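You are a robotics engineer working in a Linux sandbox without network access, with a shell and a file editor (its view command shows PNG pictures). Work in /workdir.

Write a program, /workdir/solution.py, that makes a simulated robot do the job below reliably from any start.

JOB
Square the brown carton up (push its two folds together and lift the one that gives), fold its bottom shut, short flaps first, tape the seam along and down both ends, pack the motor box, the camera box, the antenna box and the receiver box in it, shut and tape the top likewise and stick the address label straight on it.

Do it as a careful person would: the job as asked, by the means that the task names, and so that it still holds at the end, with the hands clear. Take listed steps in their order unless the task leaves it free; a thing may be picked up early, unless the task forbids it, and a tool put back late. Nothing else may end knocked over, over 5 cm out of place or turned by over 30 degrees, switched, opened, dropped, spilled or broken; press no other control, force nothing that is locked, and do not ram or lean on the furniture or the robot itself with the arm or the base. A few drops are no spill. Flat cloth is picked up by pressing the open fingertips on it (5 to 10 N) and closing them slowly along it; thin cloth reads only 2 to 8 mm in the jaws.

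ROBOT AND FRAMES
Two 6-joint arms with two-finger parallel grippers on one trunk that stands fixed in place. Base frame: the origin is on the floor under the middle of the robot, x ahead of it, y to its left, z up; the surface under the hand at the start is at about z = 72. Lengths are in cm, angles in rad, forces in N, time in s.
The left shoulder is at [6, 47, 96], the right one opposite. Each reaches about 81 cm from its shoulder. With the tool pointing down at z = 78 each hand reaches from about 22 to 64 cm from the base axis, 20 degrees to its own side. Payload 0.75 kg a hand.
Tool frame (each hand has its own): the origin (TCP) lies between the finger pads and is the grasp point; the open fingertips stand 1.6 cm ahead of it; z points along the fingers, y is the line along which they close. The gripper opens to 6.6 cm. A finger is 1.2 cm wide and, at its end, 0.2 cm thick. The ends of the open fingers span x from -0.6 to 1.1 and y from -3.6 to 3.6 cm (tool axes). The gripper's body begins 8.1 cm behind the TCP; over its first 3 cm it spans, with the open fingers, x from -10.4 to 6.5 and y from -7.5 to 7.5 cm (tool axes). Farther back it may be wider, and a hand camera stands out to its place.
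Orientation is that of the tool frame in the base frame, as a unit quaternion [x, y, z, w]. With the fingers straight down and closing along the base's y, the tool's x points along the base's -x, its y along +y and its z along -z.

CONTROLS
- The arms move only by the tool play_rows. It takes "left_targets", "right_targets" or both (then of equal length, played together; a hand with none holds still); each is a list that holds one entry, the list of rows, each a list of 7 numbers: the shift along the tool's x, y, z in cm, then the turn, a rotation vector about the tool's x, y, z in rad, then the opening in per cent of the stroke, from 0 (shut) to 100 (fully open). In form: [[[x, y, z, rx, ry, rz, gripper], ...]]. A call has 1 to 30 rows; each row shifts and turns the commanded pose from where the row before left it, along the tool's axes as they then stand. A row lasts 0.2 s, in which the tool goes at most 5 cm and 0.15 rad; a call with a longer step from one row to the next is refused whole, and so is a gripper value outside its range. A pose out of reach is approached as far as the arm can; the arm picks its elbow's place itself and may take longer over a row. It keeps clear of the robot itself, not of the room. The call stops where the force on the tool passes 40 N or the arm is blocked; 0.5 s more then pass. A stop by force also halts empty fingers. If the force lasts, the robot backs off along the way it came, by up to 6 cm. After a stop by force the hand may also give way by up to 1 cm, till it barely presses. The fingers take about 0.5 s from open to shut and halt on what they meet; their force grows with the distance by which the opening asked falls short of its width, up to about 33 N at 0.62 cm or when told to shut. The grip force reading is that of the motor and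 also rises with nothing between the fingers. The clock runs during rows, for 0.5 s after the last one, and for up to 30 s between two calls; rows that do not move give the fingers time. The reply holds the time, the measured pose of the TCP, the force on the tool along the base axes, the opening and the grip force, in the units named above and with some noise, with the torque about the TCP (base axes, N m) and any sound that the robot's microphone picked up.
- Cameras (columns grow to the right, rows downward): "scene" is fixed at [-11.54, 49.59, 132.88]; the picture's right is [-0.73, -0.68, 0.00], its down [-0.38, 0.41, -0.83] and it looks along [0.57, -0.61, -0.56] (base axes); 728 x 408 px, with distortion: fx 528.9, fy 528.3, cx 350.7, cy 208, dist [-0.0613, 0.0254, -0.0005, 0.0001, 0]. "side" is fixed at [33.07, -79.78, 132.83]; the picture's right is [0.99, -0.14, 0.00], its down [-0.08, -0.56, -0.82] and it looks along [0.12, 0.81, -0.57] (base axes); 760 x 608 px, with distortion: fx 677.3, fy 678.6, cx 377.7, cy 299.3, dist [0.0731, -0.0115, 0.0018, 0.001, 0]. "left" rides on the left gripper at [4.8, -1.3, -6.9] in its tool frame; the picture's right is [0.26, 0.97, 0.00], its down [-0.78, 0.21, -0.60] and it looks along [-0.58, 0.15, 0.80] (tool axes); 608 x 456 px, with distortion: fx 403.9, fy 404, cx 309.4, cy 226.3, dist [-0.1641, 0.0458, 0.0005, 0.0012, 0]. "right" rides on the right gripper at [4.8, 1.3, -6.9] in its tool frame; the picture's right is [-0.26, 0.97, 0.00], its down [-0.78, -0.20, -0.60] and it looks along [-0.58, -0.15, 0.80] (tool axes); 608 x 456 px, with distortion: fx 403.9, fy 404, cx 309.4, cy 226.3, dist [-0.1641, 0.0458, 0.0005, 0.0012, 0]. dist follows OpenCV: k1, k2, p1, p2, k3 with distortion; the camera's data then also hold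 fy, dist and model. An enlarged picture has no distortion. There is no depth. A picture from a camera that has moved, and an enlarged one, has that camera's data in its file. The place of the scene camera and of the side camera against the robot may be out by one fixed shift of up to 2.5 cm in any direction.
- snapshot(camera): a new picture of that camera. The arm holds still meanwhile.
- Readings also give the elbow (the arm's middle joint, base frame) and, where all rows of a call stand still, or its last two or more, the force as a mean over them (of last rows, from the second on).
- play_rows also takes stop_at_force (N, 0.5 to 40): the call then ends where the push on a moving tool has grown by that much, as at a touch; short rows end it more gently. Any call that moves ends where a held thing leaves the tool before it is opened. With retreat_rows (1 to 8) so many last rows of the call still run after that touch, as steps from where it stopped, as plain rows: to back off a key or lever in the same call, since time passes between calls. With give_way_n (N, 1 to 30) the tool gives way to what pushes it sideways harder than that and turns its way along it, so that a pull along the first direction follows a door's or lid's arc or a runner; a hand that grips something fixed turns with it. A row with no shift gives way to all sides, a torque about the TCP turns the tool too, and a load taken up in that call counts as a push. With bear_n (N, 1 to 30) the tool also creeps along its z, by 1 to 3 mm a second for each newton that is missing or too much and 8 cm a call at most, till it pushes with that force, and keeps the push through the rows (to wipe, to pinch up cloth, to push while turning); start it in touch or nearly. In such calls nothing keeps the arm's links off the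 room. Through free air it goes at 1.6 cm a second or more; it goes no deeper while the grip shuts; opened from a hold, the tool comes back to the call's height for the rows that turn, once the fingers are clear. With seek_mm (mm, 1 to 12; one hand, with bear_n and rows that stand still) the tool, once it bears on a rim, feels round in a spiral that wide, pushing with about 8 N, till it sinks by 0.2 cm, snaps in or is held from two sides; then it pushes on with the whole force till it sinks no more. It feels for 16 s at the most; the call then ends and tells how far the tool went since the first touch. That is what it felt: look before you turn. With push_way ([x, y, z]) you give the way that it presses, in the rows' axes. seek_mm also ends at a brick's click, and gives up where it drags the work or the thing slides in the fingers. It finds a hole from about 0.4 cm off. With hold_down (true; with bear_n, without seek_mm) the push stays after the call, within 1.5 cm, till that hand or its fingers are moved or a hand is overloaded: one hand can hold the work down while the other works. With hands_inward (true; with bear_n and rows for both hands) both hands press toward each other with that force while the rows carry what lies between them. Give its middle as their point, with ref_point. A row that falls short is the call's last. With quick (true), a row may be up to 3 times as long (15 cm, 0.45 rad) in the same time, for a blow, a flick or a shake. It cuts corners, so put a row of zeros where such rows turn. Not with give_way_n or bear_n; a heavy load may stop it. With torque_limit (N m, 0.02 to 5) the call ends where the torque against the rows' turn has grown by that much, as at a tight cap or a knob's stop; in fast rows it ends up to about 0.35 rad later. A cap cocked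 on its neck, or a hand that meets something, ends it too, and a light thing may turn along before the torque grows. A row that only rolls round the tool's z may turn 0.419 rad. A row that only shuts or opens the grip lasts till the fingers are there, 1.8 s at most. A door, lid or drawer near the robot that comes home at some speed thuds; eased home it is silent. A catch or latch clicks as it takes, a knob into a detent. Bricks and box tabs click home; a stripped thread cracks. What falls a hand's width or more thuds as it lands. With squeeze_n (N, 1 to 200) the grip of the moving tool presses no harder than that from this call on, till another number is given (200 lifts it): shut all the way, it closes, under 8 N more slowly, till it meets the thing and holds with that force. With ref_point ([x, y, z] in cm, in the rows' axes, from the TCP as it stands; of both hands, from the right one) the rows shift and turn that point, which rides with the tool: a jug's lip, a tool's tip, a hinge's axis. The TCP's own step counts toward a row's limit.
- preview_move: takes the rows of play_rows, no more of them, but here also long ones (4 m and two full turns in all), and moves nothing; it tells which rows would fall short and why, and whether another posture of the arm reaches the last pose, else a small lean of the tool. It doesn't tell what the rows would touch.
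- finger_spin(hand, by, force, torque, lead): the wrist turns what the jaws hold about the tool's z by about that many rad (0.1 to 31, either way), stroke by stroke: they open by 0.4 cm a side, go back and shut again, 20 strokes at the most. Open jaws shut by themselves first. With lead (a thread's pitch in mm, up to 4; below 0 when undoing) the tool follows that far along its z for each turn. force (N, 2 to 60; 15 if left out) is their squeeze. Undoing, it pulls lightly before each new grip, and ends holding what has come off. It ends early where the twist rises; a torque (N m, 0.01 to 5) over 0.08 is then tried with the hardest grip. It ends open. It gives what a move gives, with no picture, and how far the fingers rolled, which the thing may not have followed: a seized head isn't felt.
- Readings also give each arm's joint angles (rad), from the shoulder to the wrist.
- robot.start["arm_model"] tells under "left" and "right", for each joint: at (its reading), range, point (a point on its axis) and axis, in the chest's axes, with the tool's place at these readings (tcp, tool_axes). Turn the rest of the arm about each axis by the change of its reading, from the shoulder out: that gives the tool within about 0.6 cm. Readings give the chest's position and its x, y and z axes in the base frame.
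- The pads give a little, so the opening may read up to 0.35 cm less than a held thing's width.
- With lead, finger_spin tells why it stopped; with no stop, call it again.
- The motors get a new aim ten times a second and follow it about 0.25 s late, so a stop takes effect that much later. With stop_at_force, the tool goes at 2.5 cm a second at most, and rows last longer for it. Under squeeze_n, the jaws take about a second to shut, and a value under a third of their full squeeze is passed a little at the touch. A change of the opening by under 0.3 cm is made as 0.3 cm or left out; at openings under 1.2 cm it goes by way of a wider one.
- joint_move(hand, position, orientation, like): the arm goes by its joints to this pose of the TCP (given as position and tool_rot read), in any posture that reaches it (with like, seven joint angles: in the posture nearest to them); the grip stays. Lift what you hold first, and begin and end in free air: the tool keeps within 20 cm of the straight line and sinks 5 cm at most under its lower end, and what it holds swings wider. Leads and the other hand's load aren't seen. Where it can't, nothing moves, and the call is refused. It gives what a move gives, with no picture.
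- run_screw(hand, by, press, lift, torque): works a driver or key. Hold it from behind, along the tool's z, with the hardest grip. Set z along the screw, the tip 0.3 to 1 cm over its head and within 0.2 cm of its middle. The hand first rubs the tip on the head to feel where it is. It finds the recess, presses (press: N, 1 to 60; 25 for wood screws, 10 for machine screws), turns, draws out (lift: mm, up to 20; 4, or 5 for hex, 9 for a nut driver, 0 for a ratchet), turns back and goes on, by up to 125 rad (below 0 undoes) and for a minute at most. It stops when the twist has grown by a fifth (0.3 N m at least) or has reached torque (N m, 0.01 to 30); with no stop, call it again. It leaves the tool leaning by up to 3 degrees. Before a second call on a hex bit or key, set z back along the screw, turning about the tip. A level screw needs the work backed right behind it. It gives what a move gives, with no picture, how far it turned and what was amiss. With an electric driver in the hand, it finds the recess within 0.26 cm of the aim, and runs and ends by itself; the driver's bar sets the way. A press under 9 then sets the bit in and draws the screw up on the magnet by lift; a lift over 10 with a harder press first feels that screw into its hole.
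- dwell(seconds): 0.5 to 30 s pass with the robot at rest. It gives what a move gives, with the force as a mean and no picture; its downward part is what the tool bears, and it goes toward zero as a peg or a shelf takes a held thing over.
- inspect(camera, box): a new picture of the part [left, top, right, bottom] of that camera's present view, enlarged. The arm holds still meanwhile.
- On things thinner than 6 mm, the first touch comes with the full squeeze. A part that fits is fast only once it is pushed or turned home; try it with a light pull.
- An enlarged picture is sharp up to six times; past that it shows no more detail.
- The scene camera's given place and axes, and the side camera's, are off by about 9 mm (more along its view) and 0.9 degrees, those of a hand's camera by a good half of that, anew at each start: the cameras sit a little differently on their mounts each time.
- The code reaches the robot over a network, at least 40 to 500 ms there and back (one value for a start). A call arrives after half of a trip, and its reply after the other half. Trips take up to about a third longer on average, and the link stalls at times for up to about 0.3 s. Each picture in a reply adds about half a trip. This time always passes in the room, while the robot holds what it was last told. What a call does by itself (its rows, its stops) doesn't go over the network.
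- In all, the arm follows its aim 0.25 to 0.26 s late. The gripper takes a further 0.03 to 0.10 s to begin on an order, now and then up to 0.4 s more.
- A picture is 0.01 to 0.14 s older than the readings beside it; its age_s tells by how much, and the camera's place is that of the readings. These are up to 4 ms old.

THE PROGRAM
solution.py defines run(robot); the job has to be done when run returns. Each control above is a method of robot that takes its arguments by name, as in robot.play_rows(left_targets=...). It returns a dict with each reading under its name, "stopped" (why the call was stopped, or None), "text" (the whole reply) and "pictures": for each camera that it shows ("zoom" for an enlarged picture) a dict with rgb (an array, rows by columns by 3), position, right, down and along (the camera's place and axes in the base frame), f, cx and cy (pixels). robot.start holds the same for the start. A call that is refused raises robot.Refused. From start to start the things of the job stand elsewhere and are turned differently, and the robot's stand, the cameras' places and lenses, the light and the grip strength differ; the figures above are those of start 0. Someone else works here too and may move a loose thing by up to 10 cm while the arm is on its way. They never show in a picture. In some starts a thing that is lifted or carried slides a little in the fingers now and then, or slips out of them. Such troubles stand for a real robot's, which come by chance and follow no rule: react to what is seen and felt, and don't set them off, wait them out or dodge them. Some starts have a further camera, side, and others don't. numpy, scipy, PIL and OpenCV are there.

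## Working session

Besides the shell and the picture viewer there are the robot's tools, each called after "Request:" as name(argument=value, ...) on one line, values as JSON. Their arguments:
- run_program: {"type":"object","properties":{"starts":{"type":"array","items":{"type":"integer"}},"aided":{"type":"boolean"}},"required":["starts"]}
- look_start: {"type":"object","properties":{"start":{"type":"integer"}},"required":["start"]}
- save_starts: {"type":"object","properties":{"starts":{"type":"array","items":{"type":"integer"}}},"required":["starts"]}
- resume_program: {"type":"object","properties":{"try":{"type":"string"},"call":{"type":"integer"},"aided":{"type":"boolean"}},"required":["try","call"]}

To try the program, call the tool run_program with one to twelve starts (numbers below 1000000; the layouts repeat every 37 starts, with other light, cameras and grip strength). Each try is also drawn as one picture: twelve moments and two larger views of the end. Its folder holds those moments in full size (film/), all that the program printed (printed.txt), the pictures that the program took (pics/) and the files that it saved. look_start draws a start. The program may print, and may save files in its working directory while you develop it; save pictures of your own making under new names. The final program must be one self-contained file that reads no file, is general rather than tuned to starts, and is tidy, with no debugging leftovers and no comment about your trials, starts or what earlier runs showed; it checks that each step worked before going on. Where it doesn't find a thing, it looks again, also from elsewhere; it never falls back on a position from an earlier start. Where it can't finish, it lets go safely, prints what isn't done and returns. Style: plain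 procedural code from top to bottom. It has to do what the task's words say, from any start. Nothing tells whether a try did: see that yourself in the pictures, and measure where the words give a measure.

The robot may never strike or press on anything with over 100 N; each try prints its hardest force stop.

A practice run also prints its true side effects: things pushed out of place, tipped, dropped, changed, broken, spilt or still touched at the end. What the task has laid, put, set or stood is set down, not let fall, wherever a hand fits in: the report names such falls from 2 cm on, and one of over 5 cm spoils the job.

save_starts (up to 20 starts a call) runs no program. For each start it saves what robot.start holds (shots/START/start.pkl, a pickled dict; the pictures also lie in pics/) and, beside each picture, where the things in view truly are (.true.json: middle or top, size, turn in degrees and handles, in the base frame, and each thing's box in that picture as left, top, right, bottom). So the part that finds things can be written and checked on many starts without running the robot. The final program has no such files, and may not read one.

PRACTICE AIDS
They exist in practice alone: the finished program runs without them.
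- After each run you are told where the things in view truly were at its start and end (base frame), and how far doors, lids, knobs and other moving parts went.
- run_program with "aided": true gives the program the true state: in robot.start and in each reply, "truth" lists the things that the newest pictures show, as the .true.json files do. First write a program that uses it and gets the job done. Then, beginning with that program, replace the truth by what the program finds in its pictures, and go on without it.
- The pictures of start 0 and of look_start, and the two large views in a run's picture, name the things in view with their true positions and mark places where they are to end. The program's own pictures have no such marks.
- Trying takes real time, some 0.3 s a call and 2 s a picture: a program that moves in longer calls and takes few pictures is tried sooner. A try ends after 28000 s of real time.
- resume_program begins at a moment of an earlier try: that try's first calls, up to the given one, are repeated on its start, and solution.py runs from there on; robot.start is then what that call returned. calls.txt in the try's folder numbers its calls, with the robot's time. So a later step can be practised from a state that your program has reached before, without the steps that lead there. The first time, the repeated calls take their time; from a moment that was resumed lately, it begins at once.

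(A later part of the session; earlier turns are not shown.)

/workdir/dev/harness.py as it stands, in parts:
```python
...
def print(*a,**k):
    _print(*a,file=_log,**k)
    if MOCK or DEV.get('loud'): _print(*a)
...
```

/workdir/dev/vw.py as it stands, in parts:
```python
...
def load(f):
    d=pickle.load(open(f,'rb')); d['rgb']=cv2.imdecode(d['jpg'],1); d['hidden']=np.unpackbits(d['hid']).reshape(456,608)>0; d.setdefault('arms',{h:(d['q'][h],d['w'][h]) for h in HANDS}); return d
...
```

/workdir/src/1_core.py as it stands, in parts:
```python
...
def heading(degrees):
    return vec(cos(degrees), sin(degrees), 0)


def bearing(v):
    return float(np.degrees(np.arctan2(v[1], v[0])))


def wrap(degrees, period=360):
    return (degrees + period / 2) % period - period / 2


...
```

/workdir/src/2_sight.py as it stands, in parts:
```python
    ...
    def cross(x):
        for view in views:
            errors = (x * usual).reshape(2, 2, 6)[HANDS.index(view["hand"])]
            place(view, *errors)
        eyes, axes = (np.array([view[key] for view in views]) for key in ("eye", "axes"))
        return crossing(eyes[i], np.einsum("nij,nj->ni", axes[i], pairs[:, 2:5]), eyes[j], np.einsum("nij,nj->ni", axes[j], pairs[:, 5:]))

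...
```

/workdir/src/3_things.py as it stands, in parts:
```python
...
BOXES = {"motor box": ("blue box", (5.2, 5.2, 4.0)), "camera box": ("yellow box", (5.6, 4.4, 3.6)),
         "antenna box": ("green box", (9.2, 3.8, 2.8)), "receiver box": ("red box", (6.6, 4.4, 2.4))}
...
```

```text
 tape_half2@424 lay_gun_down>move>play: stopped in row 29 (right hand): the force on the tool passed 
 tape_half2@460 locate: the tape is not to be seen

start 3: the program ran to its end; ended at 1743 s after 825 calls; force stops 0; side effects: none; picture: runs/136_start3/film.png
truly, at the start (base frame, cm): brown carton middle [35.5, -13.5, 72.2], turned -95.0 degrees; motor box middle [30.8, 10.7, 74.0], turned 15.0 degrees; brown carton inside top [31.1, -13.1, 79.8], turned -95.0 degrees; camera box middle [51.9, 1.7, 73.8], turned -99.0 degrees; antenna box middle [41.3, 14.1, 73.4], turned 163.0 degrees; receiver box middle [42.1, 3.7, 73.2], turned 32.0 degrees; address label middle [53.4, 19.4, 79.5], turned -91.0 degrees; label feeder middle [57.2, 19.3, 75.7], turned -91.0 degrees; brown carton left wall middle [35.8, -10.0, 72.8], turned to 2.0 degrees (shut 90.0, open 0.0); brown carton left bottom flap middle [27.4, -9.2, 72.8], turned to 0.0 degrees (shut 90.0, open 0.0); brown carton front bottom flap middle [26.7, -12.7, 72.2], turned to 0.0 degrees (shut 90.0, open 0.0); brown carton back wall middle [34.2, -28.4, 73.1], turned to 178.0 degrees (shut 90.0, open 0.0); brown carton back bottom flap middle [25.4, -27.6, 73.1], turned to 0.0 degrees (shut 90.0, open 0.0); brown carton left top flap middle [44.3, -10.7, 72.8], turned to 0.0 degrees (shut 90.0, open 0.0); brown carton front top flap middle [44.4, -14.2, 72.2], turned to 0.0 degrees (shut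 90.0, open 0.0); brown carton back top flap middle [43.1, -29.2, 73.1], turned to 0.0 degrees (shut 90.0, open 0.0)
truly, at the end (base frame, cm): brown carton middle [33.2, -15.5, 77.2], turned 84.0 degrees; motor box middle [37.3, -18.2, 74.6], turned 89.0 degrees; brown carton inside top [40.9, -16.2, 72.8], turned 84.0 degrees; camera box middle [43.6, -18.9, 74.5], turned 83.0 degrees; antenna box middle [37.7, -9.5, 74.1], turned 82.0 degrees; receiver box middle [43.5, -10.9, 74.0], turned -95.0 degrees; address label middle [53.4, 19.4, 79.5], turned -91.0 degrees; brown carton front top flap middle [33.0, -15.5, 86.1], turned to -2.7 degrees (shut 90.0, open 0.0); brown carton back top flap middle [48.2, -16.6, 86.2], turned to 4.5 degrees (shut 90.0, open 0.0); brown carton left top flap middle [40.1, -23.5, 82.8], turned to 77.9 degrees (shut 90.0, open 0.0); brown carton right top flap middle [41.7, -8.7, 82.3], turned to 85.3 degrees (shut 90.0, open 0.0); brown carton back wall middle [48.6, -16.6, 77.3], turned to 91.5 degrees (shut 90.0, open 0.0); brown carton right wall middle [42.0, -4.9, 77.3], turned to 88.5 degrees (shut 90.0, open 0.0); brown carton left wall middle [39.8, -27.2, 77.3], turned to 88.5 degrees (shut 90.0, open 0.0); brown carton right bottom flap middle [41.7, -8.7, 72.6], turned to 89.7 degrees (shut 90.0, open 0.0); brown carton left bottom flap middle [40.1, -23.4, 72.6], turned to 89.7 degrees (shut 90.0, open 0.0)
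truly, parts that move: brown carton left wall turns from 90 (shut) to 0 (open) degrees: 2 at the start, 2 to 135 on the way, 88.5 at the end; brown carton left bottom flap turns from 90 (shut) to 0 (open) degrees: 0 at the start, 0 to 172 on the way, 89.7 at the end; brown carton front bottom flap turns from 90 (shut) to 0 (open) degrees: 0 at the start, 0 to 90.6 on the way, 89.7 at the end; brown carton back wall turns from 90 (shut) to 0 (open) degrees: 178 at the start, 45 to 178 on the way, 91.5 at the end; brown carton back bottom flap turns from 90 (shut) to 0 (open) degrees: 0 at the start, 0 to 90.6 on the way, 89.7 at the end; brown carton left top flap turns from 90 (shut) to 0 (open) degrees: 0 at the start, 0 to 136.6 on the way, 77.9 at the end; brown carton front top flap turns from 90 (shut) to 0 (open) degrees: 0 at the start, -69.2 to 8.5 on the way, -2.7 at the end; brown carton back top flap turns from 90 (shut) to 0 (open) degrees: 0 at the start, -74.2 to 23.4 on the way, 4.5 at the end
END fold_flaps2 t 1743.0 calls 825 real 1506 
 park_box1@30 take_box: the antenna box is no longer where it was 
 fold_flaps2@516 : the flaps do not stay folded 
 fold_flaps2@618 : the flaps do not stay folded 
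 fold_flaps2@717 : the flaps do not stay folded 
 fold_flaps2@821 : the flaps do not stay folded

start 31: the program ran to its end; ended at 1033 s after 519 calls; force stops 0; side effects: ct motor is still touched; ct camera is still touched; ct antenna is still touched; ct receiver is still touched; picture: runs/136_start31/film.png
truly, at the start (base frame, cm): brown carton middle [41.9, -12.6, 72.2], turned -102.0 degrees; motor box middle [29.5, 21.0, 74.0], turned -163.0 degrees; brown carton inside top [37.5, -11.6, 79.8], turned -102.0 degrees; camera box middle [29.7, 10.4, 73.8], turned -130.0 degrees; antenna box middle [60.0, 3.0, 73.4], turned 52.0 degrees; receiver box middle [42.7, 7.4, 73.2], turned 85.0 degrees; address label middle [53.5, 18.1, 79.5], turned -91.0 degrees; brown carton left bottom flap middle [34.4, -7.3, 72.8], turned to 0.0 degrees (shut 90.0, open 0.0); brown carton front bottom flap middle [33.2, -10.7, 72.2], turned to 0.0 degrees (shut 90.0, open 0.0); brown carton left wall middle [42.7, -9.1, 72.8], turned to 2.0 degrees (shut 90.0, open 0.0); brown carton back bottom flap middle [30.0, -25.3, 73.1], turned to 0.0 degrees (shut 90.0, open 0.0); brown carton back wall middle [38.7, -27.2, 73.1], turned to 178.0 degrees (shut 90.0, open 0.0); brown carton right bottom flap middle [29.6, -28.8, 72.4], turned to -0.0 degrees (shut 90.0, open 0.0); brown carton left top flap middle [50.9, -11.0, 72.8], turned to 0.0 degrees (shut 90.0, open 0.0); brown carton right wall middle [37.9, -30.7, 72.4], turned to 2.0 degrees (shut 90.0, open 0.0); brown carton front top flap middle [50.6, -14.5, 72.2], turned to 0.0 degrees (shut 90.0, open 0.0)
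truly, at the end (base frame, cm): brown carton middle [48.9, -10.4, 84.6], turned 90.0 degrees; motor box middle [14.3, 4.8, 85.3], turned -178.0 degrees; brown carton inside top [41.2, -10.4, 89.1], turned 90.0 degrees; camera box middle [4.3, 4.8, 85.1], turned -180.0 degrees; antenna box middle [4.0, -14.3, 84.7], turned -178.0 degrees; receiver box middle [4.4, -4.9, 84.5], turned -1.0 degrees; address label middle [53.5, 18.1, 79.5], turned -91.0 degrees; brown carton back bottom flap middle [37.3, -10.2, 89.7], turned to 90.7 degrees (shut 90.0, open 0.0); brown carton back wall middle [33.5, -10.2, 84.6], turned to 90.8 degrees (shut 90.0, open 0.0); brown carton left bottom flap middle [41.2, -17.7, 89.0], turned to 95.5 degrees (shut 90.0, open 0.0); brown carton right bottom flap middle [41.1, -2.9, 88.8], turned to 97.8 degrees (shut 90.0, open 0.0); brown carton front bottom flap middle [45.0, -10.4, 89.7], turned to 90.6 degrees (shut 90.0, open 0.0)
truly, parts that move: brown carton left bottom flap turns from 90 (shut) to 0 (open) degrees: 0 at the start, 0 to 172 on the way, 95.5 at the end; brown carton front bottom flap turns from 90 (shut) to 0 (open) degrees: 0 at the start, 0 to 90.6 on the way, 90.6 at the end; brown carton left wall turns from 90 (shut) to 0 (open) degrees: 2 at the start, 2 to 135 on the way, 89.2 at the end; brown carton back bottom flap turns from 90 (shut) to 0 (open) degrees: 0 at the start, 0 to 90.7 on the way, 90.7 at the end; brown carton back wall turns from 90 (shut) to 0 (open) degrees: 178 at the start, 45 to 178 on the way, 90.8 at the end; brown carton right bottom flap turns from 90 (shut) to 0 (open) degrees: -0 at the start, -0 to 172 on the way, 97.8 at the end; brown carton left top flap turns from 90 (shut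) to 0 (open) degrees: 0 at the start, 0 to 0 on the way, -0 at the end; brown carton right wall turns from 90 (shut) to 0 (open) degrees: 2 at the start, 2 to 135 on the way, 89.2 at the end
END tape_half2 t 1033.1 calls 519 real 1082 
 tape_half2@318 locate: the tape is not to be seen 
 tape_half2@382 locate: the tape is not to be seen 
 tape_half2@448 locate: the tape is not to be seen 
 tape_half2@515 locate: the tape is not to be seen

start 33: the program ran to its end; ended at 1582 s after 724 calls; force stops 0; side effects: none; picture: runs/136_start33/film.png
truly, at the start (base frame, cm): brown carton middle [35.4, -11.8, 72.2], turned -88.0 degrees; motor box middle [29.4, 17.4, 74.0], turned 120.0 degrees; brown carton inside top [31.0, -11.9, 79.8], turned -88.0 degrees; camera box middle [29.0, 5.1, 73.8], turned -11.0 degrees; antenna box middle [41.5, 15.6, 73.4], turned -77.0 degrees; receiver box middle [47.5, 4.9, 73.2], turned -72.0 degrees; address label middle [56.6, 10.1, 79.5], turned -90.0 degrees; label feeder middle [60.4, 10.1, 75.7], turned -90.0 degrees; brown carton back wall middle [35.8, -26.8, 73.1], turned to 178.0 degrees (shut 90.0, open 0.0); brown carton left wall middle [35.3, -8.3, 72.8], turned to 2.0 degrees (shut 90.0, open 0.0); brown carton left top flap middle [43.8, -8.1, 72.8], turned to 0.0 degrees (shut 90.0, open 0.0); brown carton back top flap middle [44.7, -26.6, 73.1], turned to 0.0 degrees (shut 90.0, open 0.0); brown carton back bottom flap middle [27.0, -27.0, 73.1], turned to 0.0 degrees (shut 90.0, open 0.0); brown carton right wall middle [35.9, -30.3, 72.4], turned to 2.0 degrees (shut 90.0, open 0.0); brown carton right top flap middle [44.4, -30.1, 72.4], turned to -0.0 degrees (shut 90.0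, open 0.0); brown carton right bottom flap middle [27.4, -30.5, 72.4], turned to -0.0 degrees (shut 90.0, open 0.0)
truly, at the end (base frame, cm): brown carton middle [31.2, -9.9, 77.2], turned 82.0 degrees; motor box middle [34.9, -12.6, 74.6], turned 173.0 degrees; brown carton inside top [38.8, -10.9, 72.8], turned 82.0 degrees; camera box middle [41.8, -14.2, 74.5], turned 77.0 degrees; antenna box middle [37.0, -4.4, 74.1], turned 80.0 degrees; receiver box middle [42.3, -6.5, 73.9], turned 82.0 degrees; address label middle [56.6, 10.1, 79.5], turned -90.0 degrees; brown carton left top flap middle [37.7, -18.2, 82.7], turned to 78.4 degrees (shut 90.0, open 0.0); brown carton right top flap middle [39.9, -3.5, 82.3], turned to 84.6 degrees (shut 90.0, open 0.0); brown carton back top flap middle [46.2, -11.7, 86.1], turned to 4.0 degrees (shut 90.0, open 0.0); brown carton left wall middle [37.3, -21.9, 77.2], turned to 88.8 degrees (shut 90.0, open 0.0); brown carton front top flap middle [31.1, -9.9, 86.1], turned to -0.7 degrees (shut 90.0, open 0.0); brown carton right wall middle [40.4, 0.3, 77.2], turned to 88.8 degrees (shut 90.0, open 0.0); red tape gun middle [44.9, -55.5, 74.9], turned -14.0 degrees; label feeder middle [60.4, 10.1, 75.7], turned -90.0 degrees; brown carton back wall middle [46.4, -11.7, 77.3], turned to 91.2 degrees (shut 90.0, open 0.0)
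truly, parts that move: brown carton back wall turns from 90 (shut) to 0 (open) degrees: 178 at the start, 45 to 178 on the way, 91.2 at the end; brown carton left wall turns from 90 (shut) to 0 (open) degrees: 2 at the start, 2 to 135 on the way, 88.8 at the end; brown carton left top flap turns from 90 (shut) to 0 (open) degrees: 0 at the start, 0 to 136.8 on the way, 78.4 at the end; brown carton back top flap turns from 90 (shut) to 0 (open) degrees: 0 at the start, -67.1 to 22.9 on the way, 4 at the end; brown carton back bottom flap turns from 90 (shut) to 0 (open) degrees: 0 at the start, 0 to 90.5 on the way, 89.9 at the end; brown carton right wall turns from 90 (shut) to 0 (open) degrees: 2 at the start, 2 to 135 on the way, 88.8 at the end; brown carton right top flap turns from 90 (shut) to 0 (open) degrees: -0 at the start, -0 to 147.3 on the way, 84.6 at the end; brown carton right bottom flap turns from 90 (shut) to 0 (open) degrees: -0 at the start, -0 to 172 on the way, 89.7 at the end
END fold_flaps2 t 1582.0 calls 724 real 1503 
 tape_half2@327 locate: the tape is not to be seen 
 fold_flaps2@564 centre_carton>bring_carton>twist_carton: no free way for the arms 
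 fold_flaps2@669 : the flaps do not stay folded 
 fold_flaps2@684 centre_carton>bring_carton>twist_carton: no free way for the arms 
 fold_flaps2@720 centre_carton>bring_carton>twist_carton: no free way for the arms

start 15: the program ran to its end; ended at 1313 s after 683 calls; force stops 1, the hardest at 40 N; side effects: none; picture: runs/136_start15/film.png
truly, at the start (base frame, cm): brown carton middle [35.8, 0.8, 72.2], turned -95.0 degrees; motor box middle [36.9, 27.8, 74.0], turned 86.0 degrees; brown carton inside top [31.4, 1.2, 79.8], turned -95.0 degrees; camera box middle [30.9, 19.1, 73.8], turned 2.0 degrees; antenna box middle [40.5, 18.8, 73.4], turned -23.0 degrees; receiver box middle [58.2, 4.4, 73.2], turned 113.0 degrees; address label middle [54.5, 17.0, 79.5], turned -81.0 degrees; brown carton back wall middle [34.5, -14.1, 73.1], turned to 178.0 degrees (shut 90.0, open 0.0); brown carton back bottom flap middle [25.7, -13.3, 73.1], turned to 0.0 degrees (shut 90.0, open 0.0); brown carton right wall middle [34.2, -17.6, 72.4], turned to 2.0 degrees (shut 90.0, open 0.0); brown carton back top flap middle [43.4, -14.8, 73.1], turned to 0.0 degrees (shut 90.0, open 0.0); brown carton left wall middle [36.1, 4.3, 72.8], turned to 2.0 degrees (shut 90.0, open 0.0); brown carton right bottom flap middle [25.8, -16.9, 72.4], turned to -0.0 degrees (shut 90.0, open 0.0); brown carton front bottom flap middle [27.0, 1.6, 72.2], turned to 0.0 degrees (shut 90.0, open 0.0); brown carton left bottom flap middle [27.7, 5.1, 72.8], turned to 0.0 degrees (shut 90.0, open 0.0); brown carton right top flap middle [42.7, -18.3, 72.4], turned to -0.0 degrees (shut 90.0, open 0.0)
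truly, at the end (base frame, cm): brown carton middle [44.5, -10.9, 77.2], turned -88.0 degrees; motor box middle [40.6, -8.5, 74.6], turned -177.0 degrees; brown carton inside top [36.9, -11.3, 72.8], turned -88.0 degrees; camera box middle [33.4, -9.0, 74.4], turned -90.0 degrees; antenna box middle [40.7, -16.9, 74.1], turned 90.0 degrees; receiver box middle [34.4, -16.0, 73.9], turned 92.0 degrees; address label middle [33.2, -11.2, 82.5], turned -178.0 degrees; brown carton right top flap middle [37.1, -18.7, 81.8], turned to 91.8 degrees (shut 90.0, open 0.0); brown carton right wall middle [37.3, -22.5, 77.2], turned to 89.2 degrees (shut 90.0, open 0.0); red tape gun middle [47.6, -42.8, 74.9], turned -14.0 degrees; brown carton back top flap middle [33.0, -11.6, 82.3], turned to 90.4 degrees (shut 90.0, open 0.0); brown carton front top flap middle [40.7, -11.1, 82.3], turned to 90.4 degrees (shut 90.0, open 0.0); brown carton right bottom flap middle [37.1, -18.7, 72.5], turned to 89.7 degrees (shut 90.0, open 0.0); brown carton back wall middle [29.2, -11.8, 77.2], turned to 90.8 degrees (shut 90.0, open 0.0); brown carton left top flap middle [36.6, -4.0, 81.5], turned to 95.5 degrees (shut 90.0, open 0.0); label feeder middle [58.3, 17.6, 75.7], turned -81.0 degrees
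truly, parts that move: brown carton back wall turns from 90 (shut) to 0 (open) degrees: 178 at the start, 45 to 178 on the way, 90.8 at the end; brown carton back bottom flap turns from 90 (shut) to 0 (open) degrees: 0 at the start, 0 to 90.7 on the way, 90 at the end; brown carton right wall turns from 90 (shut) to 0 (open) degrees: 2 at the start, 2 to 135 on the way, 89.2 at the end; brown carton back top flap turns from 90 (shut) to 0 (open) degrees: 0 at the start, -68.6 to 90.6 on the way, 90.4 at the end; brown carton left wall turns from 90 (shut) to 0 (open) degrees: 2 at the start, 2 to 135 on the way, 89.2 at the end; brown carton right bottom flap turns from 90 (shut) to 0 (open) degrees: -0 at the start, -0 to 172 on the way, 89.7 at the end; brown carton front bottom flap turns from 90 (shut) to 0 (open) degrees: 0 at the start, 0 to 90.7 on the way, 90 at the end; brown carton left bottom flap turns from 90 (shut) to 0 (open) degrees: 0 at the start, 0 to 172 on the way, 89.7 at the end
END travel1 t 1313.2 calls 683 real 1311 
 open_up1@107 open_carton>move>play: stopped in row 5 (right hand): the force on the tool passed

start 18: the program ran to its end; ended at 1779 s after 826 calls; force stops 0; side effects: none; picture: runs/136_start18/film.png
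truly, at the start (base frame, cm): brown carton middle [41.5, -1.5, 72.2], turned -90.0 degrees; motor box middle [36.5, 33.3, 74.0], turned 87.0 degrees; brown carton inside top [37.0, -1.5, 79.8], turned -90.0 degrees; camera box middle [29.5, 20.0, 73.8], turned -96.0 degrees; antenna box middle [44.6, 27.9, 73.4], turned 112.0 degrees; receiver box middle [38.5, 18.8, 73.2], turned -4.0 degrees; address label middle [51.8, 27.0, 79.5], turned -90.0 degrees; brown carton left bottom flap middle [33.0, 2.0, 72.8], turned to 0.0 degrees (shut 90.0, open 0.0); label feeder middle [55.6, 27.0, 75.7], turned -90.0 degrees; brown carton front bottom flap middle [32.6, -1.5, 72.2], turned to 0.0 degrees (shut 90.0, open 0.0); brown carton left wall middle [41.5, 2.0, 72.8], turned to 2.0 degrees (shut 90.0, open 0.0); brown carton back bottom flap middle [32.6, -16.5, 73.1], turned to 0.0 degrees (shut 90.0, open 0.0); brown carton back wall middle [41.5, -16.5, 73.1], turned to 178.0 degrees (shut 90.0, open 0.0); brown carton left top flap middle [50.0, 2.0, 72.8], turned to 0.0 degrees (shut 90.0, open 0.0); brown carton front top flap middle [50.4, -1.5, 72.2], turned to 0.0 degrees (shut 90.0, open 0.0); brown carton back top flap middle [50.4, -16.5, 73.1], turned to 0.0 degrees (shut 90.0, open 0.0)
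truly, at the end (base frame, cm): brown carton middle [46.2, -8.1, 77.2], turned -89.0 degrees; motor box middle [42.1, -5.9, 74.6], turned -180.0 degrees; brown carton inside top [38.5, -8.3, 72.8], turned -89.0 degrees; camera box middle [35.1, -6.1, 74.4], turned 91.0 degrees; antenna box middle [42.1, -13.7, 74.1], turned 89.0 degrees; receiver box middle [35.7, -13.3, 73.9], turned 90.0 degrees; address label middle [34.9, -8.2, 82.5], turned 179.0 degrees; brown carton right top flap middle [38.6, -15.7, 81.7], turned to 93.1 degrees (shut 90.0, open 0.0); red tape gun middle [45.3, -42.2, 74.9], turned 4.0 degrees; brown carton right wall middle [38.7, -19.5, 77.2], turned to 89.7 degrees (shut 90.0, open 0.0); brown carton back top flap middle [34.6, -8.4, 82.3], turned to 90.5 degrees (shut 90.0, open 0.0); label feeder middle [55.6, 27.0, 75.7], turned -90.0 degrees; brown carton front top flap middle [42.3, -8.2, 82.3], turned to 90.5 degrees (shut 90.0, open 0.0); power lead middle [35.0, -64.2, 72.3]; brown carton back wall middle [30.8, -8.5, 77.2], turned to 90.3 degrees (shut 90.0, open 0.0); power lead middle [41.8, -64.2, 72.3]
truly, parts that move: brown carton left bottom flap turns from 90 (shut) to 0 (open) degrees: 0 at the start, 0 to 172 on the way, 89.7 at the end; brown carton front bottom flap turns from 90 (shut) to 0 (open) degrees: 0 at the start, 0 to 90.8 on the way, 90 at the end; brown carton left wall turns from 90 (shut) to 0 (open) degrees: 2 at the start, 2 to 135 on the way, 89.7 at the end; brown carton back bottom flap turns from 90 (shut) to 0 (open) degrees: 0 at the start, 0 to 90.9 on the way, 90 at the end; brown carton back wall turns from 90 (shut) to 0 (open) degrees: 178 at the start, 45 to 178 on the way, 90.3 at the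 end; brown carton left top flap turns from 90 (shut) to 0 (open) degrees: 0 at the start, 0 to 172 on the way, 96.3 at the end; brown carton front top flap turns from 90 (shut) to 0 (open) degrees: 0 at the start, -56.5 to 90.7 on the way, 90.5 at the end; brown carton back top flap turns from 90 (shut) to 0 (open) degrees: 0 at the start, -63.6 to 90.7 on the way, 90.5 at the end
END travel1 t 1778.5 calls 826 real 1885 
 tape_half2@318 locate: the tape is not to be seen 
 tape_half2@383 locate: the tape is not to be seen 
 slow@800

start 19: the program ran to its end; ended at 1092 s after 532 calls; force stops 0; side effects: none; picture: runs/136_start19/film.png
truly, at the start (base frame, cm): brown carton middle [49.7, -15.6, 72.2], turned -98.0 degrees; motor box middle [41.1, 1.4, 74.0], turned 162.0 degrees; brown carton inside top [45.2, -15.0, 79.8], turned -98.0 degrees; camera box middle [31.3, 4.0, 73.8], turned -149.0 degrees; antenna box middle [45.6, 15.3, 73.4], turned -83.0 degrees; receiver box middle [34.9, 16.5, 73.2], turned -80.0 degrees; address label middle [57.3, 12.2, 79.5], turned -107.0 degrees; brown carton left bottom flap middle [41.7, -11.0, 72.8], turned to 0.0 degrees (shut 90.0, open 0.0); brown carton front bottom flap middle [40.9, -14.5, 72.2], turned to 0.0 degrees (shut 90.0, open 0.0); brown carton back bottom flap middle [38.9, -29.3, 73.1], turned to 0.0 degrees (shut 90.0, open 0.0); brown carton left wall middle [50.1, -12.2, 72.8], turned to 2.0 degrees (shut 90.0, open 0.0); label feeder middle [60.9, 11.1, 75.7], turned -107.0 degrees; brown carton right bottom flap middle [38.8, -32.8, 72.4], turned to -0.0 degrees (shut 90.0, open 0.0); brown carton back wall middle [47.7, -30.5, 73.1], turned to 178.0 degrees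 (shut 90.0, open 0.0); brown carton right wall middle [47.2, -34.0, 72.4], turned to 2.0 degrees (shut 90.0, open 0.0); brown carton left top flap middle [58.6, -13.3, 72.8], turned to 0.0 degrees (shut 90.0, open 0.0)
truly, at the end (base frame, cm): brown carton middle [31.6, -10.3, 77.2], turned 83.0 degrees; motor box middle [35.1, -13.3, 74.6], turned 173.0 degrees; brown carton inside top [39.2, -11.2, 72.8], turned 83.0 degrees; camera box middle [42.6, -14.3, 74.4], turned -101.0 degrees; antenna box middle [36.0, -4.5, 74.1], turned 78.0 degrees; receiver box middle [42.6, -6.0, 73.9], turned 79.0 degrees; address label middle [57.3, 12.2, 79.5], turned -107.0 degrees; brown carton right top flap middle [40.2, -3.8, 82.3], turned to 84.3 degrees (shut 90.0, open 0.0); brown carton left top flap middle [38.3, -18.5, 82.6], turned to 79.5 degrees (shut 90.0, open 0.0); brown carton back top flap middle [46.6, -11.9, 86.1], turned to 4.4 degrees (shut 90.0, open 0.0); brown carton right wall middle [40.6, 0.0, 77.2], turned to 89.1 degrees (shut 90.0, open 0.0); brown carton front top flap middle [31.8, -10.3, 86.1], turned to 3.7 degrees (shut 90.0, open 0.0); brown carton left wall middle [37.9, -22.2, 77.2], turned to 89.1 degrees (shut 90.0, open 0.0); red tape gun middle [45.2, -48.5, 74.9], turned 7.0 degrees; label feeder middle [60.9, 11.1, 75.7], turned -107.0 degrees; brown carton back wall middle [46.9, -11.9, 77.2], turned to 90.9 degrees (shut 90.0, open 0.0)
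truly, parts that move: brown carton left bottom flap turns from 90 (shut) to 0 (open) degrees: 0 at the start, 0 to 172 on the way, 89.7 at the end; brown carton front bottom flap turns from 90 (shut) to 0 (open) degrees: 0 at the start, 0 to 90.5 on the way, 90 at the end; brown carton back bottom flap turns from 90 (shut) to 0 (open) degrees: 0 at the start, 0 to 90.5 on the way, 90 at the end; brown carton left wall turns from 90 (shut) to 0 (open) degrees: 2 at the start, 2 to 135 on the way, 89.1 at the end; brown carton right bottom flap turns from 90 (shut) to 0 (open) degrees: -0 at the start, -0 to 172 on the way, 89.7 at the end; brown carton back wall turns from 90 (shut) to 0 (open) degrees: 178 at the start, 45 to 178 on the way, 90.9 at the end; brown carton right wall turns from 90 (shut) to 0 (open) degrees: 2 at the start, 2 to 135 on the way, 89.1 at the end; brown carton left top flap turns from 90 (shut) to 0 (open) degrees: 0 at the start, 0 to 136.9 on the way, 79.5 at the end
END fold_flaps2 t 1091.8 calls 532 real 1113 
 fold_flaps2@507 centre_carton>bring_carton>twist_carton: no free way for the arms 
 fold_flaps2@514 centre_carton>bring_carton>twist_carton: no free way for the arms 
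 fold_flaps2@521 centre_carton>bring_carton>twist_carton: no free way for the arms 
 fold_flaps2@528 centre_carton>bring_carton>twist_carton: no free way for the arms

start 22: the program ran to its end; ended at 1317 s after 608 calls; force stops 0; side effects: none; picture: runs/136_start22/film.png
truly, at the start (base frame, cm): motor box middle [31.7, 30.4, 74.0], turned 25.0 degrees; brown carton inside top [29.1, 1.9, 79.8], turned -82.0 degrees; camera box middle [30.0, 22.2, 73.8], turned 176.0 degrees; antenna box middle [43.9, 28.1, 73.4], turned -63.0 degrees; receiver box middle [40.5, 18.7, 73.2], turned 0.0 degrees; address label middle [59.2, 20.0, 79.5], turned -70.0 degrees; brown carton back wall middle [35.6, -12.4, 73.1], turned to 178.0 degrees (shut 90.0, open 0.0); brown carton left wall middle [33.0, 6.0, 72.8], turned to 2.0 degrees (shut 90.0, open 0.0); brown carton back top flap middle [44.4, -11.1, 73.1], turned to 0.0 degrees (shut 90.0, open 0.0); brown carton front top flap middle [42.3, 3.7, 72.2], turned to 0.0 degrees (shut 90.0, open 0.0); brown carton left top flap middle [41.4, 7.1, 72.8], turned to 0.0 degrees (shut 90.0, open 0.0); brown carton back bottom flap middle [26.8, -13.6, 73.1], turned to 0.0 degrees (shut 90.0, open 0.0); brown carton front bottom flap middle [24.7, 1.3, 72.2], turned to 0.0 degrees (shut 90.0, open 0.0); brown carton right wall middle [36.0, -15.9, 72.4], turned to 2.0 degrees (shut 90.0, open 0.0); brown carton left bottom flap middle [24.6, 4.8, 72.8], turned to 0.0 degrees (shut 90.0, open 0.0); brown carton right top flap middle [44.5, -14.7, 72.4], turned to -0.0 degrees (shut 90.0, open 0.0)
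truly, at the end (base frame, cm): brown carton middle [29.1, -8.1, 77.2], turned 82.0 degrees; motor box middle [32.2, -10.7, 74.6], turned 77.0 degrees; brown carton inside top [36.7, -9.2, 72.8], turned 82.0 degrees; camera box middle [39.2, -13.6, 74.5], turned -101.0 degrees; antenna box middle [33.7, -2.9, 74.1], turned 79.0 degrees; receiver box middle [39.7, -4.3, 73.9], turned -99.0 degrees; address label middle [59.2, 20.0, 79.5], turned -70.0 degrees; brown carton right top flap middle [37.7, -1.8, 82.3], turned to 83.6 degrees (shut 90.0, open 0.0); brown carton left top flap middle [35.7, -16.5, 82.6], turned to 79.8 degrees (shut 90.0, open 0.0); brown carton back top flap middle [44.0, -10.1, 86.1], turned to 4.4 degrees (shut 90.0, open 0.0); brown carton front top flap middle [29.4, -8.2, 86.1], turned to 4.3 degrees (shut 90.0, open 0.0); red tape gun middle [43.4, -38.9, 74.9], turned -19.0 degrees; brown carton left wall middle [35.2, -20.2, 77.2], turned to 89.7 degrees (shut 90.0, open 0.0); brown carton right wall middle [38.2, 1.9, 77.2], turned to 89.7 degrees (shut 90.0, open 0.0); brown carton back wall middle [44.3, -10.1, 77.2], turned to 90.3 degrees (shut 90.0, open 0.0); brown carton left bottom flap middle [35.7, -16.4, 72.5], turned to 89.7 degrees (shut 90.0, open 0.0)
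truly, parts that move: brown carton back wall turns from 90 (shut) to 0 (open) degrees: 178 at the start, 45 to 178 on the way, 90.3 at the end; brown carton left wall turns from 90 (shut) to 0 (open) degrees: 2 at the start, 2 to 135 on the way, 89.7 at the end; brown carton back top flap turns from 90 (shut) to 0 (open) degrees: 0 at the start, -69.6 to 24.8 on the way, 4.4 at the end; brown carton front top flap turns from 90 (shut) to 0 (open) degrees: 0 at the start, -70.7 to 19.5 on the way, 4.3 at the end; brown carton left top flap turns from 90 (shut) to 0 (open) degrees: 0 at the start, 0 to 136.7 on the way, 79.8 at the end; brown carton back bottom flap turns from 90 (shut) to 0 (open) degrees: 0 at the start, -1.5 to 90.7 on the way, 90 at the end; brown carton front bottom flap turns from 90 (shut) to 0 (open) degrees: 0 at the start, -1.5 to 90.7 on the way, 90 at the end; brown carton right wall turns from 90 (shut) to 0 (open) degrees: 2 at the start, 2 to 135 on the way, 89.7 at the end
END fold_flaps2 t 1317.1 calls 608 real 1225 
 fold_flaps2@533 : the flaps do not stay folded 
 fold_flaps2@590 centre_carton>bring_carton>twist_carton: no free way for the arms 
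 fold_flaps2@597 centre_carton>bring_carton>twist_carton: no free way for the arms 
 fold_flaps2@604 centre_carton>bring_carton>twist_carton: no free way for the arms

start 27: the program ran to its end; ended at 588 s after 308 calls; force stops 0; side effects: ct motor is still touched; ct camera is still touched; ct antenna is still touched; ct receiver is still touched; picture: runs/136_start27/film.png
truly, at the start (base frame, cm): brown carton middle [37.9, -20.5, 72.2], turned -66.0 degrees; motor box middle [30.3, 16.6, 74.0], turned 118.0 degrees; brown carton inside top [33.8, -22.3, 79.8], turned -66.0 degrees; camera box middle [36.7, 7.0, 73.8], turned 93.0 degrees; antenna box middle [34.5, -1.2, 73.4], turned -14.0 degrees; receiver box middle [47.8, 0.4, 73.2], turned -59.0 degrees; address label middle [46.1, 12.3, 79.5], turned -80.0 degrees; brown carton left wall middle [36.5, -17.2, 72.8], turned to 2.0 degrees (shut 90.0, open 0.0); brown carton back wall middle [44.0, -34.1, 73.1], turned to 178.0 degrees (shut 90.0, open 0.0); brown carton front bottom flap middle [29.8, -24.1, 72.2], turned to 0.0 degrees (shut 90.0, open 0.0); brown carton left bottom flap middle [28.7, -20.7, 72.8], turned to 0.0 degrees (shut 90.0, open 0.0); brown carton back bottom flap middle [35.9, -37.8, 73.1], turned to 0.0 degrees (shut 90.0, open 0.0); brown carton front top flap middle [46.0, -16.8, 72.2], turned to 0.0 degrees (shut 90.0, open 0.0); brown carton left top flap middle [44.2, -13.8, 72.8], turned to 0.0 degrees (shut 90.0, open 0.0); brown carton back top flap middle [52.1, -30.5, 73.1], turned to 0.0 degrees (shut 90.0, open 0.0); brown carton right wall middle [45.5, -37.3, 72.4], turned to 2.0 degrees (shut 90.0, open 0.0)
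truly, at the end (base frame, cm): brown carton middle [36.0, -20.6, 72.2], turned -79.0 degrees; motor box middle [13.0, 4.4, 85.3], turned 90.0 degrees; brown carton inside top [31.6, -21.5, 79.8], turned -79.0 degrees; camera box middle [3.1, -4.8, 85.1], turned 180.0 degrees; antenna box middle [2.9, 4.6, 84.7], turned 0.0 degrees; receiver box middle [3.0, -14.5, 84.5], turned 0.0 degrees; address label middle [46.1, 12.3, 79.5], turned -80.0 degrees; brown carton back wall middle [38.8, -35.4, 73.1], turned to 178.0 degrees (shut 90.0, open 0.0); brown carton back bottom flap middle [30.1, -37.0, 73.1], turned to 0.0 degrees (shut 90.0, open 0.0); brown carton right wall middle [39.5, -38.8, 72.4], turned to 2.0 degrees (shut 90.0, open 0.0); brown carton back top flap middle [47.5, -33.7, 73.1], turned to 0.0 degrees (shut 90.0, open 0.0); brown carton left wall middle [35.4, -17.2, 72.8], turned to 2.0 degrees (shut 90.0, open 0.0); brown carton front bottom flap middle [27.3, -22.3, 72.2], turned to 0.1 degrees (shut 90.0, open 0.0); brown carton right bottom flap middle [31.1, -40.4, 72.4], turned to -0.0 degrees (shut 90.0, open 0.0); brown carton front top flap middle [44.7, -19.0, 72.2], turned to 0.1 degrees (shut 90.0, open 0.0); brown carton right top flap middle [47.8, -37.2, 72.4], turned to -0.0 degrees (shut 90.0, open 0.0)
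truly, parts that move: brown carton left wall turns from 90 (shut) to 0 (open) degrees: 2 at the start, 2 to 2 on the way, 2 at the end; brown carton back wall turns from 90 (shut) to 0 (open) degrees: 178 at the start, 178 to 178 on the way, 178 at the end; brown carton front bottom flap turns from 90 (shut) to 0 (open) degrees: 0 at the start, 0 to 0.1 on the way, 0.1 at the end; brown carton left bottom flap turns from 90 (shut) to 0 (open) degrees: 0 at the start, 0 to 0 on the way, 0 at the end; brown carton back bottom flap turns from 90 (shut) to 0 (open) degrees: 0 at the start, 0 to 0 on the way, 0 at the end; brown carton front top flap turns from 90 (shut) to 0 (open) degrees: 0 at the start, 0 to 0.1 on the way, 0.1 at the end; brown carton left top flap turns from 90 (shut) to 0 (open) degrees: 0 at the start, 0 to 0 on the way, 0 at the end; brown carton back top flap turns from 90 (shut) to 0 (open) degrees: 0 at the start, 0 to 0 on the way, 0 at the end
END open_up1 t 587.8 calls 308 real 685 
 open_up1@132 place_flat_carton: the flat carton does not slide to where there is room 
 open_up1@201 place_flat_carton: the flat carton does not slide to where there is room 
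 open_up1@252 place_flat_carton: the flat carton does not slide to where there is room 
 open_up1@304 place_flat_carton: the flat carton does not slide to where there is room

start 30: the program ran to its end; ended at 977 s after 432 calls; force stops 0; side effects: ct motor is still touched; ct camera is still touched; ct antenna is still touched; ct receiver is still touched; picture: runs/136_start30/film.png
truly, at the start (base frame, cm): brown carton middle [44.8, -22.3, 72.2], turned -105.0 degrees; motor box middle [30.1, 12.2, 74.0], turned -19.0 degrees; brown carton inside top [40.5, -21.2, 79.8], turned -105.0 degrees; camera box middle [28.5, -8.6, 73.8], turned -156.0 degrees; antenna box middle [41.2, 8.0, 73.4], turned 21.0 degrees; receiver box middle [38.9, -3.8, 73.2], turned -128.0 degrees; address label middle [51.8, 5.3, 79.5], turned -81.0 degrees; brown carton back wall middle [41.0, -36.8, 73.1], turned to 178.0 degrees (shut 90.0, open 0.0); brown carton back bottom flap middle [32.4, -34.6, 73.1], turned to 0.0 degrees (shut 90.0, open 0.0); brown carton right wall middle [40.1, -40.2, 72.4], turned to 2.0 degrees (shut 90.0, open 0.0); brown carton back top flap middle [49.6, -39.1, 73.1], turned to 0.0 degrees (shut 90.0, open 0.0); brown carton right bottom flap middle [31.9, -38.1, 72.4], turned to -0.0 degrees (shut 90.0, open 0.0); brown carton left wall middle [45.7, -18.9, 72.8], turned to 2.0 degrees (shut 90.0, open 0.0); label feeder middle [55.6, 5.9, 75.7], turned -81.0 degrees; brown carton front bottom flap middle [36.2, -20.1, 72.2], turned to 0.0 degrees (shut 90.0, open 0.0); brown carton left bottom flap middle [37.5, -16.8, 72.8], turned to 0.0 degrees (shut 90.0, open 0.0)
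truly, at the end (base frame, cm): brown carton middle [45.4, -11.9, 84.6], turned 93.0 degrees; motor box middle [13.7, 4.1, 85.3], turned 0.0 degrees; brown carton inside top [37.8, -12.3, 89.1], turned 93.0 degrees; camera box middle [3.7, -5.0, 85.1], turned -179.0 degrees; antenna box middle [3.5, 4.3, 84.7], turned 2.0 degrees; receiver box middle [3.8, -14.5, 84.5], turned 0.0 degrees; address label middle [51.8, 5.3, 79.5], turned -81.0 degrees; red tape gun middle [46.0, -63.0, 75.8], turned 90.0 degrees; brown carton right bottom flap middle [37.3, -4.8, 88.8], turned to 97.6 degrees (shut 90.0, open 0.0); brown carton right wall middle [37.1, -1.0, 84.6], turned to 89.0 degrees (shut 90.0, open 0.0); brown carton back bottom flap middle [33.9, -12.3, 89.7], turned to 90.7 degrees (shut 90.0, open 0.0); brown carton front bottom flap middle [41.6, -12.1, 89.7], turned to 90.6 degrees (shut 90.0, open 0.0); power lead middle [41.8, -84.2, 72.3]; power lead middle [35.0, -84.2, 72.3]; brown carton back wall middle [30.1, -12.5, 84.6], turned to 91.0 degrees (shut 90.0, open 0.0); brown carton left bottom flap middle [38.2, -19.6, 89.0], turned to 95.3 degrees (shut 90.0, open 0.0)
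truly, parts that move: brown carton back wall turns from 90 (shut) to 0 (open) degrees: 178 at the start, 45 to 178 on the way, 91 at the end; brown carton back bottom flap turns from 90 (shut) to 0 (open) degrees: 0 at the start, 0 to 90.7 on the way, 90.7 at the end; brown carton right wall turns from 90 (shut) to 0 (open) degrees: 2 at the start, 2 to 135 on the way, 89 at the end; brown carton back top flap turns from 90 (shut) to 0 (open) degrees: 0 at the start, -7.1 to 2.4 on the way, 0.2 at the end; brown carton right bottom flap turns from 90 (shut) to 0 (open) degrees: -0 at the start, -0 to 172 on the way, 97.6 at the end; brown carton left wall turns from 90 (shut) to 0 (open) degrees: 2 at the start, 2 to 135 on the way, 88.8 at the end; brown carton front bottom flap turns from 90 (shut) to 0 (open) degrees: 0 at the start, 0 to 90.6 on the way, 90.6 at the end; brown carton left bottom flap turns from 90 (shut) to 0 (open) degrees: 0 at the start, 0 to 172 on the way, 95.3 at the end
END tape_half2 t 977.0 calls 432 real 993 
 open_up1@138 place_flat_carton: the flat carton does not slide to where there is room 
 tape_half2@326 run_tape>measure_gun: the tape gun does not hang as it should 
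 tape_half2@359 run_tape>measure_gun: the tape gun does not hang as it should 
 tape_half2@392 run_tape>measure_gun: the tape gun does not hang as it should 
 tape_half2@424 run_tape>measure_gun: the tape gun does not hang as it should
```

```bash
cd /workdir; grep -h "tw eased" runs/136*/log.txt | awk '{print $4,$6,$10}' | awk '{k=($1>150)?"first":($1==90?"to90":"other"); a[k]=a[k]" "$2"/"$3} END{for(k in a)print k,a[k]}' | cut -c1-900; cat > dev/t32.py <<'P'
from vw import *
for r in sorted(glob.glob('/workdir/runs/13[56]*')):
    f=r+'/ck_fold_flaps2.pkl'
    if not os.path.exists(f): continue
    c=pickle.load(open(f,'rb')); n=c['n']; fs=[f for f in sorted(glob.glob(r+'/view_*.pkl')) if int(f[-8:-4])>n]
    T=pickle.load(open(fs[1],'rb'))['truth']; M=np.array(T['brown carton inside top']['centre']); u=heading(-90+wrap(T['brown carton']['yaw']+90,180)); v=np.cross(Z,u)
    T2=pickle.load(open(fs[3],'rb'))['truth']
    print(r[-11:],*['%s %.1f,%.1f,%.0f'%(b[:3],(T[b]['centre']-M)@u,(T[b]['centre']-M)@v,wrap(T[b]['yaw']-bearing(u),90)) for b in BOXES],[T2['brown carton %s top flap'%s]['now'] for s in('left','right')])
P
cd dev; python3 t32.py
```

```text
first  1.4/0.1 4.4/-0.4 1.4/0.8 2.4/-0.1 3.4/-0.2 3.4/-0.2 4.4/-0.5 4.4/-0.4 2.4/-0.1 3.4/0.3 5.4/-0.7 4.4/-0.3 3.4/-0.8 2.4/-1.0
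to90  4.0/-0.5 4.0/-0.5 4.0/-0.2 -3.0/-0.3 -1.0/0.1 -2.0/-0.3 -3.0/-0.1 0.0/-0.0 0.0/-0.2 -0.0/0.0 0.0/-0.2 1.0/-0.0 -1.0/-0.2 -2.0/-0.2 -1.0/-0.3 -2.0/-0.1 3.0/-0.7 2.0/-0.2 2.0/-0.1 1.0/0.4 5.0/-0.3 -0.0/-0.1 4.0/-0.4 4.0/-0.3 1.0/0.1 1.0/-0.0 5.0/-0.4 1.0/-0.2 -0.0/-0.3 1.0/-0.3 -1.0/-0.2 -1.0/-0.4 0.0/-0.2 1.0/-0.1 1.0/-0.2 1.0/-0.1 0.0/-0.3 3.0/-0.1 0.0/0.1 5.0/-0.3 2.0/0.0 2.0/-0.1 1.0/-0.0 2.0/-0.3Traceback (most recent call last):
  File "/workdir/dev/t32.py", line 6, in <module>
    T=pickle.load(open(fs[1],'rb'))['truth']; M=np.array(T['brown carton inside top']['centre']); u=heading(-90+wrap(T['brown carton']['yaw']+90,180)); v=np.cross(Z,u)
                                                         ~^^^^^^^^^^^^^^^^^^^^^^^^^^^
KeyError: 'brown carton inside top'
```

```bash
cd /workdir; for s in 20 30; do echo == $s; grep -h "hung\|close\|gun err\|TROUBLE" runs/136_start$s/log.txt | cut -c1-130 | head -24; done; for s in 31 33 18; do echo == $s; grep -h "contrast\|TROUBLE" runs/136_start$s/log.txt | cut -c1-60 | sed 's/   contrast//' | tr '\n' ' ' | cut -c1-700; echo; done
```

```text
== 20
     41.4 gun err [ 4.7 -3.6] yaw 102.6 q=0.51 cpu 3.6 (old)
     481.2 gun err [0.  0.5] yaw 0.5 q=0.50 cpu 1.5 (old)
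   close 0.92 6234 [-0.03  0.    0.  ] -0.15022607911074104
   hung [3.17 0.31 0.24 0.9 ]
     675.7 gun err [0.4 0.3] yaw 4.1 q=0.50 cpu 1.5 (old)
   close 0.88 5583 [-0.14  0.37  0.  ] -1.5789748932894838
   hung [-74.27  59.78 -44.34   0.  ]
TROUBLE 708.1 call 296 tape_half:1859 > run_tape:1817 > measure_gun:1775 the tape gun does not hang as it should
     753.0 gun err [0.5 0.3] yaw 4.0 q=0.67 cpu 1.4 (old)
   close 0.85 5546 [-0.24  0.29  0.  ] -2.362479223013864
   hung [-18.19   4.26   0.48   0.68]
TROUBLE 786.9 call 329 tape_half:1859 > run_tape:1817 > measure_gun:1775 the tape gun does not hang as it should
     832.9 gun err [0.5 0.3] yaw 4.0 q=0.67 cpu 1.2 (old)
   close 0.86 5684 [-0.21  0.32  0.  ] -1.5577637404445568
   hung [-19.67   4.67   0.2    0.69]
TROUBLE 867.8 call 364 tape_half:1859 > run_tape:1817 > measure_gun:1775 the tape gun does not hang as it should
     910.5 gun err [0.4 0.4] yaw 3.9 q=0.62 cpu 1.2 (old)
   close 0.85 5878 [-0.14  0.19  0.  ] -1.9076048494760869
   hung [-7.13  3.06 -1.06  0.76]
TROUBLE 1008.8 call 424 put_gun_back:1800 > lay_gun_down:1789 > move:414 > play:2335 > play:376 stopped in row 29 (right hand): th
     1037.2 gun err [0.6 0.8] yaw 5.5 q=0.47 cpu 1.4 
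   close 0.84 5551 [-0.17  0.21  0.  ] -2.676199346143548
TROUBLE 1093.7 call 460 tape_half:1862 > locate:1010 the tape is not to be seen
== 30
     37.5 gun err [ 4.7 -3.3] yaw 92.1 q=0.57 cpu 3.4 (old)
TROUBLE 293.6 call 138 open_up:1374 > place_flat_carton:1297 the flat carton does not slide to where there is room
     515.3 gun err [-0.3 -0.5] yaw -0.9 q=0.34 cpu 1.5 (old)
   close 0.95 6931 [0.08 0.06 0.  ] 0.5305839478752554
   hung [2.28 0.37 1.12 0.9 ]
     703.9 gun err [ 0.2 -0.8] yaw 2.4 q=0.49 cpu 1.1 (old)
   close 0.87 6471 [-0.38  1.22  0.  ] -2.1189203117458533
   hung [ -51.08  292.15 -333.1     0.  ]
TROUBLE 734.4 call 326 tape_half:1859 > run_tape:1817 > measure_gun:1775 the tape gun does not hang as it should
     775.2 gun err [-0.2 -1. ] yaw 0.8 q=0.52 cpu 1.3 (old)
   close 0.86 6910 [-0.02  1.09  0.  ] 1.1566736084711806
   hung [-41.07   9.9    1.26   0.76]
TROUBLE 808.2 call 359 tape_half:1859 > run_tape:1817 > measure_gun:1775 the tape gun does not hang as it should
     848.5 gun err [-0.2 -1. ] yaw 1.0 q=0.52 cpu 1.3 (old)
   close 0.87 6860 [-0.    1.12  0.  ] 0.7803876912072809
   hung [-62.12   4.11  -1.1    0.71]
TROUBLE 881.7 call 392 tape_half:1859 > run_tape:1817 > measure_gun:1775 the tape gun does not hang as it should
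     922.6 gun err [-0.2 -0.9] yaw 1.4 q=0.52 cpu 1.4 (old)
   close 0.86 6661 [-0.07  1.    0.  ] 0.35227901711535026
   hung [-16.11   3.38  -1.37   0.75]
TROUBLE 955.0 call 424 tape_half:1859 > run_tape:1817 > measure_gun:1775 the tape gun does not hang as it should
== 31
 [0.65 0.64]  [0.63 0.63]  [0.59 0.6 ]  [0.48 0.51]  [0.47 0.48]  [0.65 0.66]  [0.62 0.62]  [0.53 0.54]  [0.02 0.06]  [0.55 0.56]  [0.49 0.49]  [0.44 0.45]  [0.03 0.15]  [0.35 0.36]  [0.39 0.4 ]  [0.35 0.36]  [0.44 0.27]  [0.23 0.23]  [0.35 0.36]  [0.39 0.4 ]  [0.35 0.36]  [0.44 0.27]  [0.23 0.23] TROUBLE 659.1 call 318 tape_half:1862 > locate:1010 the tape  [0.65 0.66]  [0.62 0.62]  [0.53 0.53]  [0.02 0.02]  [0.53 0.54]  [0.48 0.48]  [0.43 0.44]  [0.01 0.08]  [0.36 0.37]  [0.38 0.38]  [0.35 0.35]  [0.36 0.25]  [0.07 0.13]  [0.36 0.37]  [0.38 0.38]  [0.35 0.35]  [0.36 0.25]  [0.07 0.13] TROUBLE 781.1 call 382 tape_half:1862 > locate:1010 the tape  [0.65 0.66]  [0.63 0.63]  [0.54 0.54]  [0.02

== 33
 [0.69 0.68]  [0.64 0.64]  [0.6  0.59]  [0.27 0.28]  [0.24 0.24]  [0.67 0.68]  [0.01 0.01]  [0.55 0.56]  [0.   0.01]  [0.09 0.09]  [0.01 0.01]  [0.09 0.09]  [0.01 0.01] TROUBLE 689.5 call 327 tape_half:1862 > locate:1010 the tape  [0.67 0.67]  [0.63 0.63]  [0.59 0.58]  [0.35 0.36]  [0.25 0.26] TROUBLE 1160.3 call 564 fold_flaps:1659 > centre_carton:1567 TROUBLE 1439.3 call 669 fold_flaps:1669 the flaps do not sta TROUBLE 1474.7 call 684 fold_flaps:1659 > centre_carton:1567 TROUBLE 1567.9 call 720 fold_flaps:1659 > centre_carton:1567 

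== 18
 [0.64 0.63]  [0.58 0.58]  [0.52 0.52]  [0.28 0.26]  [0.26 0.24]  [0.64 0.65]  [0.58 0.59]  [0.52 0.52]  [0.01 0.  ]  [0.51 0.52]  [0.47 0.48]  [0.46 0.45]  [0.04 0.04]  [0.33 0.35]  [0.32 0.31]  [0.15 0.14]  [0.18 0.1 ]  [0.05 0.08]  [0.33 0.35]  [0.32 0.31]  [0.15 0.14]  [0.18 0.1 ]  [0.05 0.08] TROUBLE 707.0 call 318 tape_half:1862 > locate:1010 the tape  [0.64 0.65]  [0.58 0.58]  [0.52 0.51]  [0.01 0.01]  [0.5  0.52]  [0.47 0.48]  [0.45 0.45]  [0.07 0.08]  [0.03 0.04]  [0.32 0.34]  [0.34 0.33]  [0.16 0.15]  [0.15 0.1 ]  [0.1  0.08]  [0.32 0.34]  [0.34 0.33]  [0.16 0.15]  [0.15 0.1 ]  [0.1  0.08] TROUBLE 835.5 call 383 tape_half:1862 > locate:1010 the tape  [0.64 0.65]  [0.59 0.59]  [0.52
```

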